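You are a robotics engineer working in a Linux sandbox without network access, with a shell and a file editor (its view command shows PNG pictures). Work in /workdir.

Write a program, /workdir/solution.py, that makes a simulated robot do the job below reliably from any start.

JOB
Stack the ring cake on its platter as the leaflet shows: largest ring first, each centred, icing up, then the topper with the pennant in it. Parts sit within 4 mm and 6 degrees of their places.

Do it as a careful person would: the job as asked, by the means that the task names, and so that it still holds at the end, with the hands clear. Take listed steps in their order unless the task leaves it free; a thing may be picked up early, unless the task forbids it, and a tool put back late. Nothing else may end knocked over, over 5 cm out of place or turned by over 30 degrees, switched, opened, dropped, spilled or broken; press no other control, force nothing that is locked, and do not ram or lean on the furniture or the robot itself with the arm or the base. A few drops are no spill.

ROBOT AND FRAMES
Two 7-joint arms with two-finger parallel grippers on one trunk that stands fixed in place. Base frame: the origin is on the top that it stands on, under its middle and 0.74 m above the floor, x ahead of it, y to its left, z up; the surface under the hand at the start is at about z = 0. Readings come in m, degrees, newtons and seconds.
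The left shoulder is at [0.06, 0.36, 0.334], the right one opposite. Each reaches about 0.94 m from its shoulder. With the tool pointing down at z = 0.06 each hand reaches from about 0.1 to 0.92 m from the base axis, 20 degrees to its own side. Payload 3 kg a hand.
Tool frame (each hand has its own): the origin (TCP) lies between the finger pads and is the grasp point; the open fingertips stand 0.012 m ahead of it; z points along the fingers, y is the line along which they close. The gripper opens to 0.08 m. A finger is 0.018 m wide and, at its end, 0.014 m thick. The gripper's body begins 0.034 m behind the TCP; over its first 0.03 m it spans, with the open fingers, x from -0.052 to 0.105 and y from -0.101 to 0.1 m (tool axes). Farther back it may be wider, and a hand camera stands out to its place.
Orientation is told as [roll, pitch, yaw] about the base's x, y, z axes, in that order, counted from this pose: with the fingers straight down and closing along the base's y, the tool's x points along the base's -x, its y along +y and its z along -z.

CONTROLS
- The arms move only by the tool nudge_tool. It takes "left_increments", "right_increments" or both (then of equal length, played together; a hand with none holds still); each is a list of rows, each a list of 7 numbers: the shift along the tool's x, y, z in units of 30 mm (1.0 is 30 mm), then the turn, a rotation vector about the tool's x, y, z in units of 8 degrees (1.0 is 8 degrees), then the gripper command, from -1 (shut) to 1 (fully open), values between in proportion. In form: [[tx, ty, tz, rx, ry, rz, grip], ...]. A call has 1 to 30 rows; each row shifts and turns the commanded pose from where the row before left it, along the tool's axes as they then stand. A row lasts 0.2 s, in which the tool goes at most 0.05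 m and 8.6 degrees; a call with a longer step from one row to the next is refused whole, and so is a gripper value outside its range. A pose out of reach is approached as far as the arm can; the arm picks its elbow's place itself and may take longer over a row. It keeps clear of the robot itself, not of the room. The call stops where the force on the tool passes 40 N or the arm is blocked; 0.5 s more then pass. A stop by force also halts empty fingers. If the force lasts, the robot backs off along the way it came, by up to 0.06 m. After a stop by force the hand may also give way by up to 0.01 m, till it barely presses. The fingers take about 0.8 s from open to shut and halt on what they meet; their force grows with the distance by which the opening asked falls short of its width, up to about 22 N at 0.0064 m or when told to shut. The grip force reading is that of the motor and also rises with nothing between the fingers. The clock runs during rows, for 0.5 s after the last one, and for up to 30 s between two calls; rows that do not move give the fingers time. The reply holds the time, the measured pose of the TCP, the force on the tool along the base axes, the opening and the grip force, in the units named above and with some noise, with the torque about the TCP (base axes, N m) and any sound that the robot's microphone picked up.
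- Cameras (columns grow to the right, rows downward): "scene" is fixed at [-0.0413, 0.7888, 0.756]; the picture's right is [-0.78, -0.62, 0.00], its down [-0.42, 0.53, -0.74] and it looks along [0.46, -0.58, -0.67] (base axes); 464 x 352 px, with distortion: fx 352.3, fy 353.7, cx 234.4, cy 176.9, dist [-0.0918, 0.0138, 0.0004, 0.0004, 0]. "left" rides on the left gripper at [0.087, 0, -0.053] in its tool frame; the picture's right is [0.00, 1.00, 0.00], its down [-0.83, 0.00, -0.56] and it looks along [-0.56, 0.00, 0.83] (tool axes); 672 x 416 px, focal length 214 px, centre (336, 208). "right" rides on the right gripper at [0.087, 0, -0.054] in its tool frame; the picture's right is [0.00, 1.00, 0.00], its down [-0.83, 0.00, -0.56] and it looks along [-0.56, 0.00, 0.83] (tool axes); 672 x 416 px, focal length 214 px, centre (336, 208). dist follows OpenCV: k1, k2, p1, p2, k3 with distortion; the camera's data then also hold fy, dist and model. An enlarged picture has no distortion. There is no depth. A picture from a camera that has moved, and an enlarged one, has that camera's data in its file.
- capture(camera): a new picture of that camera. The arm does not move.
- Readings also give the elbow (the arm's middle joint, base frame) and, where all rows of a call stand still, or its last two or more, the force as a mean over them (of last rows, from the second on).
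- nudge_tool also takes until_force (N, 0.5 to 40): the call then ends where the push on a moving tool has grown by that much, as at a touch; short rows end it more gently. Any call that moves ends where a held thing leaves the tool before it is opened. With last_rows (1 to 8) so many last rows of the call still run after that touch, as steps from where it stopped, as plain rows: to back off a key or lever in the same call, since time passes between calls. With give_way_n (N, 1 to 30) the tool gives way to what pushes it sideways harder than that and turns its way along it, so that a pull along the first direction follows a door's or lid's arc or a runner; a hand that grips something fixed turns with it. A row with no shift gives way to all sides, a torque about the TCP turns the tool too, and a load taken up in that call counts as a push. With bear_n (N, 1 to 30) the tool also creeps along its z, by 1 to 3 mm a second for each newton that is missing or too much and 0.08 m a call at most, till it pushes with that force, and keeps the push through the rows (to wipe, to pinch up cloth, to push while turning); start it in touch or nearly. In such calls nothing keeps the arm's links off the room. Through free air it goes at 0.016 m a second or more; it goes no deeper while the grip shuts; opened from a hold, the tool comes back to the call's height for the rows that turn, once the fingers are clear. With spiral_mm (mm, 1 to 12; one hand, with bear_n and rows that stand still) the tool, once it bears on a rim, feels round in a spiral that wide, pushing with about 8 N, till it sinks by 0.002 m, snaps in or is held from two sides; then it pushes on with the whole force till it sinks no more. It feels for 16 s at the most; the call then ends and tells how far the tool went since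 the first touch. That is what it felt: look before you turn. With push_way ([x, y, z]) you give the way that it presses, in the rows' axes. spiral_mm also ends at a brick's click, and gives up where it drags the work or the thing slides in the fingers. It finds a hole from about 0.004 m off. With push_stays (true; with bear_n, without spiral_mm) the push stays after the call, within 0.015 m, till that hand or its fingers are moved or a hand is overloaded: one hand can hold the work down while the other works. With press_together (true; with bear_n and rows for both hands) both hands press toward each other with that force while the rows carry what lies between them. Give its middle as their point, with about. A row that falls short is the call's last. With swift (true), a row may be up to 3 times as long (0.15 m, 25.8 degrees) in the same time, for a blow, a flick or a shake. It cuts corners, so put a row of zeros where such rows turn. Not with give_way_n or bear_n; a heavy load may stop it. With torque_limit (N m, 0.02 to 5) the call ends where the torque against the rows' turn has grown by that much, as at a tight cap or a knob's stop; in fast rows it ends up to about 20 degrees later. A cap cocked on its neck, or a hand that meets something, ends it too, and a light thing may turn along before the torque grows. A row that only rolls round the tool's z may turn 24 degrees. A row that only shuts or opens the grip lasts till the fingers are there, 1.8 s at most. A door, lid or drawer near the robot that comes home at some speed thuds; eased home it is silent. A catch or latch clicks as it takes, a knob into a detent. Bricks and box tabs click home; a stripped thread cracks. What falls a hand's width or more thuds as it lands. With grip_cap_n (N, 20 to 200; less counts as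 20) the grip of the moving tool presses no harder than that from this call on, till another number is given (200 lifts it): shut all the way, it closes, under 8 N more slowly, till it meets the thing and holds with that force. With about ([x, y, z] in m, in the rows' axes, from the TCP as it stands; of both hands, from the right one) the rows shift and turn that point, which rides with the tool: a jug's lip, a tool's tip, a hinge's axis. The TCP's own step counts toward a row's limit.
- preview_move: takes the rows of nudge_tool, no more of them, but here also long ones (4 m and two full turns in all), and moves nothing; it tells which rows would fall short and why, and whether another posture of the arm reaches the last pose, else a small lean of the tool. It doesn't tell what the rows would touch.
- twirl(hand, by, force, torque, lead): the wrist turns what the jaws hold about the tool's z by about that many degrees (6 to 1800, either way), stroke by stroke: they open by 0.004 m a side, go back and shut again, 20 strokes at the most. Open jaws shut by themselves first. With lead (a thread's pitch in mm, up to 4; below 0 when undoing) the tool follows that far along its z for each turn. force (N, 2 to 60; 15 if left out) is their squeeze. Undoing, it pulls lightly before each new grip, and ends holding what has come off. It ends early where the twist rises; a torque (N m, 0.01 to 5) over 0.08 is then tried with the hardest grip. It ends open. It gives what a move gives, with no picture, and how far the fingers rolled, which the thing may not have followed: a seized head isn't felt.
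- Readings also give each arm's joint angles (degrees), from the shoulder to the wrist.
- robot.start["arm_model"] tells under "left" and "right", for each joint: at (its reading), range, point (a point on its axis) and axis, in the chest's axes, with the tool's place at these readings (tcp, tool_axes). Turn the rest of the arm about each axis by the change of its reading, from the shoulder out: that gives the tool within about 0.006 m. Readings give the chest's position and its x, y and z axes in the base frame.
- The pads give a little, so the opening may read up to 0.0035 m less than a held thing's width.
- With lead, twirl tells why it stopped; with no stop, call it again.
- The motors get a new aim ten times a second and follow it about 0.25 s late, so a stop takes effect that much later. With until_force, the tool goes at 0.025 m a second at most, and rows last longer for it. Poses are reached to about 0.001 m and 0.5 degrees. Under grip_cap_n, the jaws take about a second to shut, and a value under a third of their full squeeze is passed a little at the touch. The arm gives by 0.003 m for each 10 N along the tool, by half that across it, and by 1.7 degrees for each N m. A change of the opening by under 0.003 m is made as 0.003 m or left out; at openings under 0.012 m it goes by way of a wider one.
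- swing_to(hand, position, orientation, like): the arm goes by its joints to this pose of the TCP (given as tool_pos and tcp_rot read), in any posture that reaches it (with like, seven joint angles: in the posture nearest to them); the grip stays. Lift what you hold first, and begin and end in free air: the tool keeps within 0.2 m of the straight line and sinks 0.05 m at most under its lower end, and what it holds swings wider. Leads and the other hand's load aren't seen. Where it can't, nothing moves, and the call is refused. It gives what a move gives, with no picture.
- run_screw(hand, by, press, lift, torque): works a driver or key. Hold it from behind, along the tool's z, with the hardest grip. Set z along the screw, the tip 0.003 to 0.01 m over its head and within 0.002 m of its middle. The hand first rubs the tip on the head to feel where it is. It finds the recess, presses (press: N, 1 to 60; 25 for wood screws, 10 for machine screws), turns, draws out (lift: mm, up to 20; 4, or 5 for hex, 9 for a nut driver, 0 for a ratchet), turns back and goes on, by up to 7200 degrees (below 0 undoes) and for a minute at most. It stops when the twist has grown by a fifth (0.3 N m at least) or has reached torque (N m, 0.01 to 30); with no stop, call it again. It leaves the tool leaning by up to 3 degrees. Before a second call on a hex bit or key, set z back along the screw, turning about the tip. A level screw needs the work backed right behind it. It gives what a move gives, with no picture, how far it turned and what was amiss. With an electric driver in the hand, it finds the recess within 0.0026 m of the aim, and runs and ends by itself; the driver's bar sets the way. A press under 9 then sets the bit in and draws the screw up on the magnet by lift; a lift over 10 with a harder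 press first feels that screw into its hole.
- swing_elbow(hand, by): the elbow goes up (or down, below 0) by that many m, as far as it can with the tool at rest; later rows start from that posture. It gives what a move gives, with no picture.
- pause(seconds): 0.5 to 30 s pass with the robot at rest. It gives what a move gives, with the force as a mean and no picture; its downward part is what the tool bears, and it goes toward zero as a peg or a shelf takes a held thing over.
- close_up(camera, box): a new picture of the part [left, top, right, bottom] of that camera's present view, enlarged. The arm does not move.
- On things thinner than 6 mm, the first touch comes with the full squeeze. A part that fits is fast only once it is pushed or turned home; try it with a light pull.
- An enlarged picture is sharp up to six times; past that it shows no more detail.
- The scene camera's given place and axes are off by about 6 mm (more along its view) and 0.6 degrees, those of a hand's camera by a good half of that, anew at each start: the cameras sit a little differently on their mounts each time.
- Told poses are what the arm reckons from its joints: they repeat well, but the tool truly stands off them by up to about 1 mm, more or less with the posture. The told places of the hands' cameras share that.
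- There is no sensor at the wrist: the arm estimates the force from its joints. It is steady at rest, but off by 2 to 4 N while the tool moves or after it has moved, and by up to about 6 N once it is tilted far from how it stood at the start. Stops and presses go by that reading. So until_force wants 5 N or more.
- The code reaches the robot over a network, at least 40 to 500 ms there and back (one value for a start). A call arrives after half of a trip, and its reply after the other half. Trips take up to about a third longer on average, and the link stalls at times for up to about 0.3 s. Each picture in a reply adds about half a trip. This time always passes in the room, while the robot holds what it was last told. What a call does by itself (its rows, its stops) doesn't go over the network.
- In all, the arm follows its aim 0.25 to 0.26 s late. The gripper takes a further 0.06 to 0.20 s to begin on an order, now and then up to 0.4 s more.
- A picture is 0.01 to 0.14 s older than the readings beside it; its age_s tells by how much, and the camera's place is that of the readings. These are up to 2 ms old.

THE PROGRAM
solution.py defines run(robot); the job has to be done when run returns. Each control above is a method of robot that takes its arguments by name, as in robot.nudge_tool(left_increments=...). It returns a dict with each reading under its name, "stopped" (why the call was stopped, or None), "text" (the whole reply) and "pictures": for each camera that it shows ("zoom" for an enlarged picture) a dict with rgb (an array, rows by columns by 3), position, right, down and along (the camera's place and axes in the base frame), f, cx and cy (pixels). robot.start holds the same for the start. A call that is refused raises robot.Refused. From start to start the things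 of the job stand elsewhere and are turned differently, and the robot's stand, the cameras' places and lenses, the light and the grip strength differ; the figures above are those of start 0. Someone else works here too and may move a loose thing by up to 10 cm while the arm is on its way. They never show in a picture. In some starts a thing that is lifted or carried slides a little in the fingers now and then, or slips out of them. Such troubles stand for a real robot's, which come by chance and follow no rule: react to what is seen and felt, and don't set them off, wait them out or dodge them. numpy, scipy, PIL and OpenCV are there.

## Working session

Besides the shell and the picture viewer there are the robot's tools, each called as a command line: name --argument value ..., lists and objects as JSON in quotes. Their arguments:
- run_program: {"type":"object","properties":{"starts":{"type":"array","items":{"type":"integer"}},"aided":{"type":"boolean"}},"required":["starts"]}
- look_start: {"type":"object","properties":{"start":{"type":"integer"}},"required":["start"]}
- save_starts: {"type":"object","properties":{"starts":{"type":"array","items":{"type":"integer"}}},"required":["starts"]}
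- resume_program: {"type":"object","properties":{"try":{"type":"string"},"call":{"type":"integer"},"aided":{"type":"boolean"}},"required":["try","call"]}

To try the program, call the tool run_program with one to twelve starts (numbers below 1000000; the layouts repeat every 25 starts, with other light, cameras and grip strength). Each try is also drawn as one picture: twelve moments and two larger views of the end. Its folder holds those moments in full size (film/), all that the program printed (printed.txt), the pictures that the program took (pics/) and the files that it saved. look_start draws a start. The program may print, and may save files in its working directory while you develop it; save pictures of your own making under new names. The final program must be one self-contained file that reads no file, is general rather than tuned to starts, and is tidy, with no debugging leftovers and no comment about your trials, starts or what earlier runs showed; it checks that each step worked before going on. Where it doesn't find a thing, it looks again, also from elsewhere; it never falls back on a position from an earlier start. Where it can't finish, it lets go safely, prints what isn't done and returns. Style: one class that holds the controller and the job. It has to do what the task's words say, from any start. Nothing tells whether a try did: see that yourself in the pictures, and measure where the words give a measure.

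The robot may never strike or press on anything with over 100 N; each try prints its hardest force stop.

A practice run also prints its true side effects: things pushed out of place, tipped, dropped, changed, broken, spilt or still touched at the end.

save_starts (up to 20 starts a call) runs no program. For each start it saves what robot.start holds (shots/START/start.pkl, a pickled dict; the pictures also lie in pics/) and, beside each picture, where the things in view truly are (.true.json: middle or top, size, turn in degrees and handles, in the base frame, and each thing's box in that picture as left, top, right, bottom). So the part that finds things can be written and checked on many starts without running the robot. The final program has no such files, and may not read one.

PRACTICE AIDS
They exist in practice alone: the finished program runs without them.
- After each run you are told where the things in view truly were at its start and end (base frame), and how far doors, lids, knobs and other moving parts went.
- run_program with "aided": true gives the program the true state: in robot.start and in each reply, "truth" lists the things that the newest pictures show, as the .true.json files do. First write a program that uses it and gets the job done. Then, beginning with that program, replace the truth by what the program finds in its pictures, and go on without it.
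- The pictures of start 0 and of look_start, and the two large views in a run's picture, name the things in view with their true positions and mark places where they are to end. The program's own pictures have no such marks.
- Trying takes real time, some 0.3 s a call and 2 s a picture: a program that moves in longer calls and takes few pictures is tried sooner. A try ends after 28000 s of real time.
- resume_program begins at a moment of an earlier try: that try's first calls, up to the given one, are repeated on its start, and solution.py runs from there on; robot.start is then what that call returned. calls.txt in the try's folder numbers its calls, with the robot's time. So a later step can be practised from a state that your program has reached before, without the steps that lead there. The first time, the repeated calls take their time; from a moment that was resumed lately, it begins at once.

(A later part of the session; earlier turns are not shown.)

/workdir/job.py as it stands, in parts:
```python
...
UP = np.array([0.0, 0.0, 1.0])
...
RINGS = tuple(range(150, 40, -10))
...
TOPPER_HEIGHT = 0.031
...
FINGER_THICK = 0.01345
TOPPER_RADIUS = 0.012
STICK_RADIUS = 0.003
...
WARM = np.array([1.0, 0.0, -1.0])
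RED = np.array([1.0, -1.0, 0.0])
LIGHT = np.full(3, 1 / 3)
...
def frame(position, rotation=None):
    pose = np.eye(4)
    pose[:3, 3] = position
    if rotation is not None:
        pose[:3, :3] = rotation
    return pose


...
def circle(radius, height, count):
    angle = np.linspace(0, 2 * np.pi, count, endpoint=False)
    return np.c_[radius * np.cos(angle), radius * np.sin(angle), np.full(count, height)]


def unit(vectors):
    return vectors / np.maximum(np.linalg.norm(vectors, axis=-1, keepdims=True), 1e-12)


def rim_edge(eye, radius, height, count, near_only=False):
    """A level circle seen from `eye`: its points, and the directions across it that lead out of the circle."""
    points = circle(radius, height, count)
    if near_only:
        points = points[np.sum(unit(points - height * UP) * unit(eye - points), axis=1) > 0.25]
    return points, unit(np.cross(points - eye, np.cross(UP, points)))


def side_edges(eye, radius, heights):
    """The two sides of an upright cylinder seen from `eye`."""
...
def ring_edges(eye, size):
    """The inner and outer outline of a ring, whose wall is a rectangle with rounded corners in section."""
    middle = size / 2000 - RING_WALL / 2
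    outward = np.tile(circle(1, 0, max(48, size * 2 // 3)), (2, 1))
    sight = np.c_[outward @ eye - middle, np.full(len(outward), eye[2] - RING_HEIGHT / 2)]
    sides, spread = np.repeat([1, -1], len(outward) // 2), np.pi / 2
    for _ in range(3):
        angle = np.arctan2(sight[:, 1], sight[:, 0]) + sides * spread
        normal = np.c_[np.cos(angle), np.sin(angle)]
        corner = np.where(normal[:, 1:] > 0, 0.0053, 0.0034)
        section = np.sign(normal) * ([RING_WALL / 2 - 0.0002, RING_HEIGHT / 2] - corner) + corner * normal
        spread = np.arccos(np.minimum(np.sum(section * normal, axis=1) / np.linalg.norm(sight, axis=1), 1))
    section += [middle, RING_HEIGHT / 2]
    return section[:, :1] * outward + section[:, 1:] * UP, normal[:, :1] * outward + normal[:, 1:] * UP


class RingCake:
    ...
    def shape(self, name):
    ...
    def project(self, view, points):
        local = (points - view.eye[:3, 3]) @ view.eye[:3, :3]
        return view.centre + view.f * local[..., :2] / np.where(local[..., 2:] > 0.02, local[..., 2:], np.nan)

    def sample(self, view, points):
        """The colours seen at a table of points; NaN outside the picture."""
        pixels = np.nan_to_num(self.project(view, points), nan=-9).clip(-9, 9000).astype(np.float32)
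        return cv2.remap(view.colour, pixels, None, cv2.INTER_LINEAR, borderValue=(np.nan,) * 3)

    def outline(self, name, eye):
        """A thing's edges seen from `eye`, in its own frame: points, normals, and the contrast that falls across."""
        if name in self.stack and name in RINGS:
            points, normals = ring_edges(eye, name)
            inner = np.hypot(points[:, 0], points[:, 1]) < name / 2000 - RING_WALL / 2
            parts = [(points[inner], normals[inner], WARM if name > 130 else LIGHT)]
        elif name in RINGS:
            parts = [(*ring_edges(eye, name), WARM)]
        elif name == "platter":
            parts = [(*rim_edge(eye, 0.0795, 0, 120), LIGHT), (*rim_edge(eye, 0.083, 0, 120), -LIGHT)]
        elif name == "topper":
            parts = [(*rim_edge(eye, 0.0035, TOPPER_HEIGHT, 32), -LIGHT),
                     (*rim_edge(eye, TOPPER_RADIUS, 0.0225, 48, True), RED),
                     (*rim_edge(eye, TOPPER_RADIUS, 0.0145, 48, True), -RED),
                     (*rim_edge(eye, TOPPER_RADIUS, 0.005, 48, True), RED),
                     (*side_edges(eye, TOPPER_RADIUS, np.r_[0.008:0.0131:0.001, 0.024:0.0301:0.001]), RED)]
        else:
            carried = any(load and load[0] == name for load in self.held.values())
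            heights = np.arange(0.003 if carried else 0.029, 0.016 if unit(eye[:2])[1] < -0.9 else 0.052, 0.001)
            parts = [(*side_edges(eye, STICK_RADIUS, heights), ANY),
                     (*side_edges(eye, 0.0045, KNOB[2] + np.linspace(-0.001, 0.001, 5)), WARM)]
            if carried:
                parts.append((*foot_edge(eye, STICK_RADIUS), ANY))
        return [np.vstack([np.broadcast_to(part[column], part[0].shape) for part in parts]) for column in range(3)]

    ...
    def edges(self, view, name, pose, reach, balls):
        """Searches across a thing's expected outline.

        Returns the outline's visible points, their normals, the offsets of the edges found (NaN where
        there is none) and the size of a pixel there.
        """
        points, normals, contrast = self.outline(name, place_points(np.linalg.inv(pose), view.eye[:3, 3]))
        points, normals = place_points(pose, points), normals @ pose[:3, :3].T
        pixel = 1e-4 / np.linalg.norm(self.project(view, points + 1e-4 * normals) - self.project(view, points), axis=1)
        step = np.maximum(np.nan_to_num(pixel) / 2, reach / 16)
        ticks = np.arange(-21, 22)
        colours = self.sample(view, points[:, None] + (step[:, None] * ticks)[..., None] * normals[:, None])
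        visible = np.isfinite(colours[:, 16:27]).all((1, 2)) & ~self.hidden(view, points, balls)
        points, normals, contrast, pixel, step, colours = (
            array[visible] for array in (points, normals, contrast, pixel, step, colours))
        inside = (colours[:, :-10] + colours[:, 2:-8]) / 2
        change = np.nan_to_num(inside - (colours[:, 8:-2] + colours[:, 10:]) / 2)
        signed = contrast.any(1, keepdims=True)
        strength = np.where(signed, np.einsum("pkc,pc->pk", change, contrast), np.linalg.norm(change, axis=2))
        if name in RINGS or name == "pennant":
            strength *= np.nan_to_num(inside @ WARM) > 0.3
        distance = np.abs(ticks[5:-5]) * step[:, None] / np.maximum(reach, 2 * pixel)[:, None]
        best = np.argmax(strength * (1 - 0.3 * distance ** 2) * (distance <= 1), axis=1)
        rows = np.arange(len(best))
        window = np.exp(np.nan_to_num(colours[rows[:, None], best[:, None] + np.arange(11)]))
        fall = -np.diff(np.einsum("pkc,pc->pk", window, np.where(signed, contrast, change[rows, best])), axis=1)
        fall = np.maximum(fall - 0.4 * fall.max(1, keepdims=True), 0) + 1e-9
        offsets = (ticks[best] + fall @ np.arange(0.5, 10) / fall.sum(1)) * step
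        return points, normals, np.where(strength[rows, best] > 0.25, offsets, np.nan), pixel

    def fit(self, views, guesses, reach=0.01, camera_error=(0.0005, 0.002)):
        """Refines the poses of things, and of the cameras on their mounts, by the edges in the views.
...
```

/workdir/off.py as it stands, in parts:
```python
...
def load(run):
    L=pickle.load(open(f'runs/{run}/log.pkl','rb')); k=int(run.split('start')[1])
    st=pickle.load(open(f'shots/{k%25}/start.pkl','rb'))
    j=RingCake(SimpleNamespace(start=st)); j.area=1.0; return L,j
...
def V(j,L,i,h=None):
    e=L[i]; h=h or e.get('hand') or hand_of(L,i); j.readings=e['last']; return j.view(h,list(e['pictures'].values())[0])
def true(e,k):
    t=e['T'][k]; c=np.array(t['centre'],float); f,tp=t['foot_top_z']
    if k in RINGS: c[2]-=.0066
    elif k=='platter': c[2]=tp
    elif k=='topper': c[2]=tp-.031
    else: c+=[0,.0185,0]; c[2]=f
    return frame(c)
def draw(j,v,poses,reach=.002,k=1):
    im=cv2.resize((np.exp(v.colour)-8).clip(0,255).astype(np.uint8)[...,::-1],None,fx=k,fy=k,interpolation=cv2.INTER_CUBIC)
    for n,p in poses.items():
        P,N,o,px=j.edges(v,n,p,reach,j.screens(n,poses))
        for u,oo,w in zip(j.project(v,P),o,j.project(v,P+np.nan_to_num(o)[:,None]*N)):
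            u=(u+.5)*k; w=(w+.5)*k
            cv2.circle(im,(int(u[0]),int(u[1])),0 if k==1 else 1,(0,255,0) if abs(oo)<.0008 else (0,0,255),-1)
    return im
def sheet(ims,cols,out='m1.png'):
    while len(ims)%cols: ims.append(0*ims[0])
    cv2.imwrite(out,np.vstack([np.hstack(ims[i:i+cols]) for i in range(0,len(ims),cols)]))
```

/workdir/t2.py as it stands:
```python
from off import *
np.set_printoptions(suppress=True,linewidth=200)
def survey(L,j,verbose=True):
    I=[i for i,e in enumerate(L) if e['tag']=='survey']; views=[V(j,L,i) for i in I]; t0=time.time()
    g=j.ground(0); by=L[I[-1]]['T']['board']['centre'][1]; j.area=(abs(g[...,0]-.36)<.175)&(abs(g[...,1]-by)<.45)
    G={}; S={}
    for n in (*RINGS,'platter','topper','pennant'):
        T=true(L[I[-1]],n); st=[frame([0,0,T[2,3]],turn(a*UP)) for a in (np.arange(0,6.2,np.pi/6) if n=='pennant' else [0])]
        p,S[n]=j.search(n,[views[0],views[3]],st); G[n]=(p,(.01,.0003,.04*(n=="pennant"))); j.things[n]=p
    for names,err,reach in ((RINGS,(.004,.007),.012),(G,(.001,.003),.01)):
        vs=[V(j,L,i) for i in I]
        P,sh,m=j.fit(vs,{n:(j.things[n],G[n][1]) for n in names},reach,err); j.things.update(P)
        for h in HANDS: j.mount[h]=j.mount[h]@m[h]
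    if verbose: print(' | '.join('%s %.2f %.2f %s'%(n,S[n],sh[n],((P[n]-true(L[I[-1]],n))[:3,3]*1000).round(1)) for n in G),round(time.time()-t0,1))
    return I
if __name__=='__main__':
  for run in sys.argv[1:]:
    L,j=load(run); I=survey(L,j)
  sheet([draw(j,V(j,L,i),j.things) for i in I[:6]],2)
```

```bash
cd /workdir && sed -i 's/0.0053, 0.0034/0.0055, 0.004/' job.py && cat > t8.py <<'E'
from t2 import *
rng=np.random.default_rng(0)
def tl(p): return np.degrees(p[:2,2]).round(1)
ims=[]
for run in sys.argv[1:]:
    L,j=load(run); I=survey(L,j,False); rows={}; print(run); seen=set()
    for i,e in enumerate(L):
        w=e['tag'].split()
        if not e['pictures'] or len(w)!=3 or w[0]!='zoom' or e['tag'] in seen or w[1] in('side','side2','in'): continue
        seen.add(e['tag']); n=w[2]; w=w[1]; v=V(j,L,i,'left' if w=='released' else None); vs=[v]
        if w=='released' and n=='topper': continue
        for k in j.things: j.things[k]=true(e,k)
        j.stack=list(RINGS)+(['topper'] if n=='pennant' else []); j.held['right']=(n,None) if w in('lift','over','near') else None
        T=j.things[n]; pert=lambda s:frame(rng.normal(size=3)*s)
        G={n:(pert([.001,.001,0])@T,(.005,.005 if j.held['right'] else .001,.04 if n=='pennant' else .01))}
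        if w=='near':
            k=[k for k in range(i) if L[k]['tag']=='zoom side2 '+n][-1]
            if n=='pennant': vs.append(V(j,L,k,'left')); G['topper']=(pert([.001,.001,0])@j.things['topper'],(.003,.002,.01))
        P,sh,m=j.fit(vs,G,.005)
        print('  ',e['tag'],*['%s %.2f %s %s'%(k,sh[k],((P[k]-j.things[k])[:3,3]*1000).round(1),tl(P[k])) for k in P],((P['pennant']-P['topper'])[:3,3]*1000).round(2) if len(P)>1 else '')
        if run==sys.argv[1]:
          for v in vs:
            v.eye=v.eye@m[v.hand]; ims.append(draw(j,v,P,k=2)[100:732,400:944][::1,::1])
sheet([cv2.resize(i,(272,316),interpolation=cv2.INTER_AREA) for i in ims],5)
E
python3 t8.py 015_start5 015_start3 015_start8
```

```text
015_start5
   zoom look75 topper topper 0.88 [ 1.4  2.1 -1.1] [-0.6 -0.4] 
   zoom look24 topper topper 0.91 [ 2.7  3.4 -1.8] [-0.5 -0.4] 
   zoom lift topper topper 0.95 [ 4.   3.9 -2.9] [-0.2 -0.3] 
   zoom over topper topper 0.93 [ 2.7  4.3 -2.8] [-0.3 -0.2] 
   zoom near topper topper 0.98 [ 2.3  3.9 -2. ] [-0.3 -0.4] 
   zoom check topper topper 0.89 [-0.4  2.4 -0.9] [-0.2 -0.4] 
   zoom look75 pennant pennant 0.13 [-0.4  1.7 -0. ] [-0.2  0.2] 
   zoom look24 pennant pennant 0.33 [-0.1  1.7 -0. ] [-0.5  0.7] 
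   zoom lift pennant pennant 0.63 [-0.6 -2.1 -1.6] [-0.8 -0. ] 
   zoom over pennant pennant 0.51 [-0.1 -0.4 -2.6] [-0.1  0.1] 
   zoom near pennant pennant 0.94 [-0.3  2.9  1. ] [ 0.8 -1.8] topper 0.85 [-0.4  1.5  0.4] [-0.1 -0.8] [ 0.14  0.89 35.62]
   zoom released pennant pennant 0.93 [-2.3  0.3  0. ] [ 1.5 -1.9] Traceback (most recent call last):
  File "/workdir/t8.py", line 19, in <module>
    P,sh,m=j.fit(vs,G,.005)
           ~~~~~^^^^^^^^^^^
  File "/workdir/job.py", line 413, in fit
    points, normals, offsets, pixel = self.edges(SimpleNamespace(**{**vars(view), "eye": eye}),
                                      ~~~~~~~~~~^^^^^^^^^^^^^^^^^^^^^^^^^^^^^^^^^^^^^^^^^^^^^^^
                                                 name, poses[name], reach, balls)
                                                 ^^^^^^^^^^^^^^^^^^^^^^^^^^^^^^^^
  File "/workdir/job.py", line 373, in edges
    colours = self.sample(view, points[:, None] + (step[:, None] * ticks)[..., None] * normals[:, None])
  File "/workdir/job.py", line 322, in sample
    return cv2.remap(view.colour, pixels, None, cv2.INTER_LINEAR, borderValue=(np.nan,) * 3)
           ~~~~~~~~~^^^^^^^^^^^^^^^^^^^^^^^^^^^^^^^^^^^^^^^^^^^^^^^^^^^^^^^^^^^^^^^^^^^^^^^^
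cv2.error: OpenCV(4.12.0) /io/opencv/modules/imgproc/src/imgwarp.cpp:1703: error: (-215:Assertion failed) !_map1.empty() in function 'remap'
```

View /workdir/m1.png

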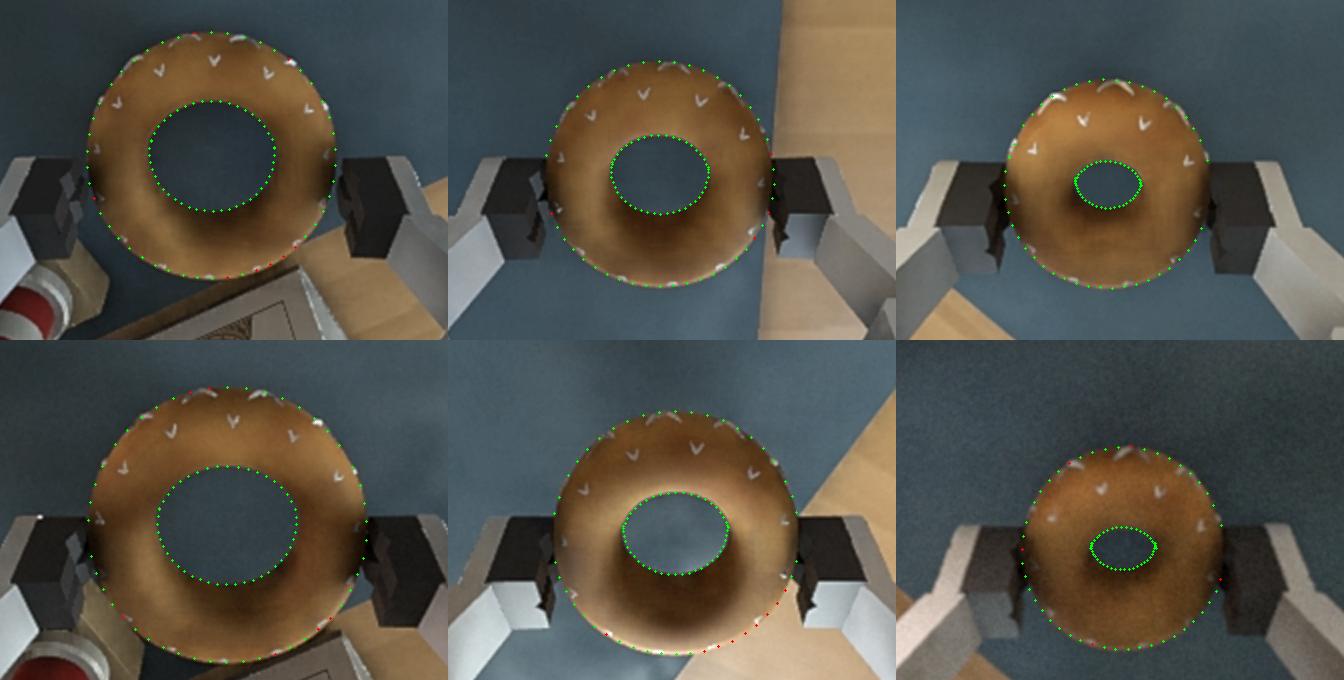

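```bash
cd /workdir && python3 - <<'E'
s=open('job.py').read()
s=s.replace('''        pixels = np.nan_to_num(self.project(view, points), nan=-9)''','''        if not points.size:
            return points
        pixels = np.nan_to_num(self.project(view, points), nan=-9)''')
open('job.py','w').write(s)
E
cat > t9.py <<'E'
from t2 import *
from scipy.optimize import least_squares
import job
D=[]
for run in sys.argv[1:]:
    L,j=load(run); I=survey(L,j,False); seen=set()
    for i,e in enumerate(L):
        if e['pictures'] and e['tag'] in('zoom look75 topper','zoom look24 topper','zoom lift topper','zoom side2 topper','zoom side2 pennant') and e['tag'] not in seen:
            seen.add(e['tag']); D.append((V(j,L,i,'left' if 'side' in e['tag'] else None),true(e,'topper'),e['tag']))
j.things={}
par=np.array([.012,.0035,.0225,.0145,.005])
def ol(name,eye):
    R,r,a,b,c=par
    parts=[(*rim_edge(eye,r,.031,32),-LIGHT),(*rim_edge(eye,R,a,48,True),RED),(*rim_edge(eye,R,b,48,True),-RED),(*rim_edge(eye,R,c,48,True),RED),(*side_edges(eye,R,np.r_[.008:.0131:.001,.024:.0301:.001]),RED),(*rim_edge(eye,R,.031,48),RED)]
    p,n,_=parts[-1]; k=(unit(p*[1,1,0])*unit(eye-p)).sum(1)<-.1; parts[-1]=(p[k],n[k],RED)
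    return [np.vstack([np.broadcast_to(part[column], part[0].shape) for part in parts]) for column in range(3)]
j.outline=ol
for it in range(4):
    A=[];b=[]; poses=[]
    for iv,(v,T,tag) in enumerate(D):
        if it==0: T0=j.fit([v],{'topper':(T,(.002,.001,0))},.003,(1e-6,1e-6))[0]['topper']
        else: T0=Ts[iv]
        poses.append(T0); p,N,o,px=j.edges(v,'topper',T0,.0015,np.zeros((0,4))); k=np.isfinite(o); q=p-T0[:3,3]; er=unit(q*[1,1,0]); rad=np.hypot(q[:,0],q[:,1]); nr=(N*er).sum(1)
        F=np.zeros((len(p),5+3*len(D))); F[:,0]=nr*(rad>.008); F[:,1]=nr*(rad<.008)
        for c in (2,3,4): F[:,c]=N[:,2]*(abs(q[:,2]-par[c])<1e-6)
        F[:,5+3*iv:8+3*iv]=N; A.append(F[k]/.0002); b.append(o[k]/.0002)
        F=np.zeros((3,5+3*len(D))); F[:,5+3*iv:8+3*iv]=np.eye(3)/.0003; A.append(F); b.append((T-T0)[:3,3]/.0003)
    A=np.vstack(A); b=np.concatenate(b); x=np.zeros(A.shape[1])
    for _ in range(6): w=1/(1+(b-A@x)**2/4)**.5; x=np.linalg.lstsq(A*w[:,None],b*w,rcond=None)[0]
    par=par+x[:5]; Ts=[frame(x[5+3*i:8+3*i])@p for i,p in enumerate(poses)]; print((par*1000).round(2),np.median(abs(b-A@x))*.2)
for (v,T,tag),p in zip(D,Ts): print(tag,((p-T)[:3,3]*1000).round(1))
E
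python3 t9.py 015_start5 015_start3 015_start8
```

```text
[11.86  3.44 23.11 15.96  7.19] 0.04193969119946626
[11.86  3.45 23.11 15.92  7.13] 0.03832698216260899
[11.86  3.45 23.11 15.92  7.13] 0.03867924588916041
[11.86  3.45 23.11 15.92  7.13] 0.03822046210513261
zoom look75 topper [-0.2  0.8  0.8]
zoom look24 topper [0.  1.2 0.1]
zoom lift topper [ 0.4  0.7 -0.3]
zoom side2 topper [-0.1 -0.4 -0. ]
zoom side2 pennant [-0.   0.3  0.2]
zoom look75 topper [-0.3  0.6  0.7]
zoom look24 topper [-0.3  0.8  0.3]
zoom lift topper [-0.2  0.2  0. ]
zoom side2 topper [-0.3  0.3  0. ]
zoom side2 pennant [0.1 0.7 0.2]
zoom look75 topper [0.9 0.7 0.7]
zoom look24 topper [0.8 0.8 0.5]
zoom lift topper [ 0.9  0.6 -0.1]
zoom side2 topper [ 0.  -0.  -0.4]
zoom side2 pennant [-0.1 -0.1  0. ]
```

```bash
cd /workdir && python3 - <<'E'
s=open('job.py').read()
s=s.replace("TOPPER_RADIUS = 0.012","TOPPER_RADIUS = 0.0119")
s=s.replace("rim_edge(eye, 0.0035, TOPPER_HEIGHT, 32)","rim_edge(eye, 0.00345, TOPPER_HEIGHT, 32)")
s=s.replace('''                     (*rim_edge(eye, TOPPER_RADIUS, 0.0225, 48, True), RED),
                     (*rim_edge(eye, TOPPER_RADIUS, 0.0145, 48, True), -RED),
                     (*rim_edge(eye, TOPPER_RADIUS, 0.005, 48, True), RED),
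                     (*side_edges(eye, TOPPER_RADIUS, np.r_[0.008:0.0131:0.001, 0.024:0.0301:0.001]), RED)]''','''                     (*rim_edge(eye, TOPPER_RADIUS, TOPPER_HEIGHT, 48, -1), RED),
                     (*rim_edge(eye, TOPPER_RADIUS, 0.0231, 48, 1), RED),
                     (*rim_edge(eye, TOPPER_RADIUS, 0.0159, 48, 1), -RED),
                     (*rim_edge(eye, TOPPER_RADIUS, 0.0071, 48, 1), RED),
                     (*side_edges(eye, TOPPER_RADIUS, np.r_[0.009:0.0151:0.001, 0.024:0.0301:0.001]), RED)]''')
s=s.replace('''def rim_edge(eye, radius, height, count, near_only=False):
    """A level circle seen from `eye`: its points, and the directions across it that lead out of the circle."""
    points = circle(radius, height, count)
    if near_only:
        points = points[np.sum(unit(points - height * UP) * unit(eye - points), axis=1) > 0.25]
''','''def rim_edge(eye, radius, height, count, side=0):
    """A level circle seen from `eye`: its points and outward normals; with `side`, its near (1) or far (-1) part."""
    points = circle(radius, height, count)
    facing_eye = np.sum(unit(points - height * UP) * unit(eye - points), axis=1)
    points = points[{0: facing_eye < 2, 1: facing_eye > 0.25, -1: facing_eye < -0.02}[side]]
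''')
s=s.replace("np.arange(0.003 if carried else 0.029, 0.016 if unit(eye[:2])[1] < -0.9 else 0.052, 0.001)","np.arange(0.003 if carried else 0.029, 0.052, 0.001)")
s=s.replace('''        inside = (colours[:, :-10] + colours[:, 2:-8]) / 2
        change = np.nan_to_num(inside - (colours[:, 8:-2] + colours[:, 10:]) / 2)
''','''        inside, outside = (colours[:, :-10] + colours[:, 2:-8]) / 2, (colours[:, 8:-2] + colours[:, 10:]) / 2
        change = np.nan_to_num(inside - outside)
''')
s=s.replace("strength *= np.nan_to_num(inside @ WARM) > 0.3","strength *= (inside @ WARM > 0.3) & (outside @ WARM > -0.6)")
open('job.py','w').write(s)
E
python3 t8.py 015_start5 015_start3 015_start8
```

```text
015_start5
   zoom look75 topper topper 0.86 [-0.   0.8  0.3] [-0.1  0.1] 
   zoom look24 topper topper 0.74 [ 0.3  1.3 -0.1] [0.  0.2] 
   zoom lift topper topper 0.87 [ 0.7  0.9 -0.6] [-0.   0.2] 
   zoom over topper topper 0.83 [-0.2  0.7 -0.4] [-0.1  0.2] 
   zoom near topper topper 0.97 [-0.2  0.8 -0.2] [-0.1  0. ] 
   zoom check topper topper 0.93 [-0.6  1.8 -0.5] [-0.   0.2] 
   zoom look75 pennant pennant 0.71 [-0.5 -0.1  0. ] [-0.7 -0.4] 
   zoom look24 pennant pennant 0.95 [-0.3  0.6 -0. ] [-0.3  0.6] 
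   zoom lift pennant pennant 0.50 [-0.2  0.1 -5. ] [3.8 0.1] 
   zoom over pennant pennant 0.52 [-1.3  1.9 -6.4] [5.1 0.5] 
   zoom near pennant pennant 0.88 [-0.   2.8  1.6] [ 0.2 -2.5] topper 0.95 [-0.3  1.   0.4] [0. 0.] [ 0.28  1.36 36.21]
   zoom released pennant pennant 0.93 [-2.3  0.3  0. ] [ 1.5 -1.9] 
   zoom check pennant pennant 0.48 [12.9 -1.8 -0. ] [0.7 2.3] 
015_start3
   zoom look75 topper topper 0.89 [-0.2  0.7  0.3] [-0.  0.] 
   zoom look24 topper topper 0.82 [-0.1  0.9  0.1] [-0.1  0.1] 
   zoom lift topper topper 0.79 [-0.1  0.4 -0.1] [0.1 0.1] 
   zoom over topper topper 0.76 [-0.5  1.  -0.4] [-0.1  0.1] 
   zoom near topper topper 0.86 [-0.3  1.1 -0. ] [-0.1  0.1] 
   zoom check topper topper 1.00 [-0.2  0.8 -0.2] [-0.  0.] 
   zoom look75 pennant pennant 0.41 [-3.5 -0.5 -0. ] [-0.6  0.1] 
   zoom look24 pennant pennant 0.82 [-0.4  1.  -0. ] [0.1 0.3] 
   zoom lift pennant pennant 0.63 [-0.8  0.1 -6.5] [-0.1  0.6] 
   zoom over pennant pennant 0.74 [-0.8  7.5 -6.4] [-3.7  0.6] 
   zoom near pennant pennant 0.82 [-0.3  2.6  1.7] [ 0.  -2.4] topper 0.95 [-0.2  0.6  0.3] [0.  0.1] [-1.05  1.45 36.35]
   zoom released pennant pennant 0.80 [-2.2  1.9  0. ] [ 1.5 -2.1] 
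   zoom check pennant pennant 0.00 [-0.6 -0.4  0. ] [0. 0.] 
015_start8
   zoom look75 topper topper 0.91 [1.1 0.8 0.3] [-0.1  0. ] 
   zoom look24 topper topper 0.79 [1.  0.9 0.3] [-0.2  0. ] 
   zoom lift topper topper 0.80 [ 1.2  0.8 -0.3] [-0.2 -0. ] 
   zoom over topper topper 0.77 [0.9 0.4 0.3] [-0.2 -0. ] 
   zoom near topper topper 0.91 [ 0.9  1.1 -0.2] [-0.1  0. ] 
   zoom check topper topper 0.95 [0.2 0.2 0.1] [-0.  -0.1] 
   zoom look75 pennant pennant 0.41 [ 1.2 -0.2  0. ] [0.3 0.3] 
   zoom look24 pennant pennant 0.61 [1.  0.7 0. ] [-0.4  0.3] 
   zoom lift pennant pennant 0.84 [ 0.4  0.7 -5.1] [-0.1  0.8] 
   zoom over pennant pennant 1.00 [1.1 1.6 2.6] [-0.1 -0.5] 
   zoom near pennant pennant 1.00 [1.1 2.6 0.8] [-0.1 -2.5] topper 0.96 [0.1 0.1 0.1] [-0.1 -0.1] [ 1.    1.98 35.66]
   zoom released pennant pennant 0.09 [0.3 1.1 0. ] [ 0. -0.] 
   zoom check pennant pennant 0.21 [ 3.8 -4.6 -0. ] [ 2.  -1.6] 
```

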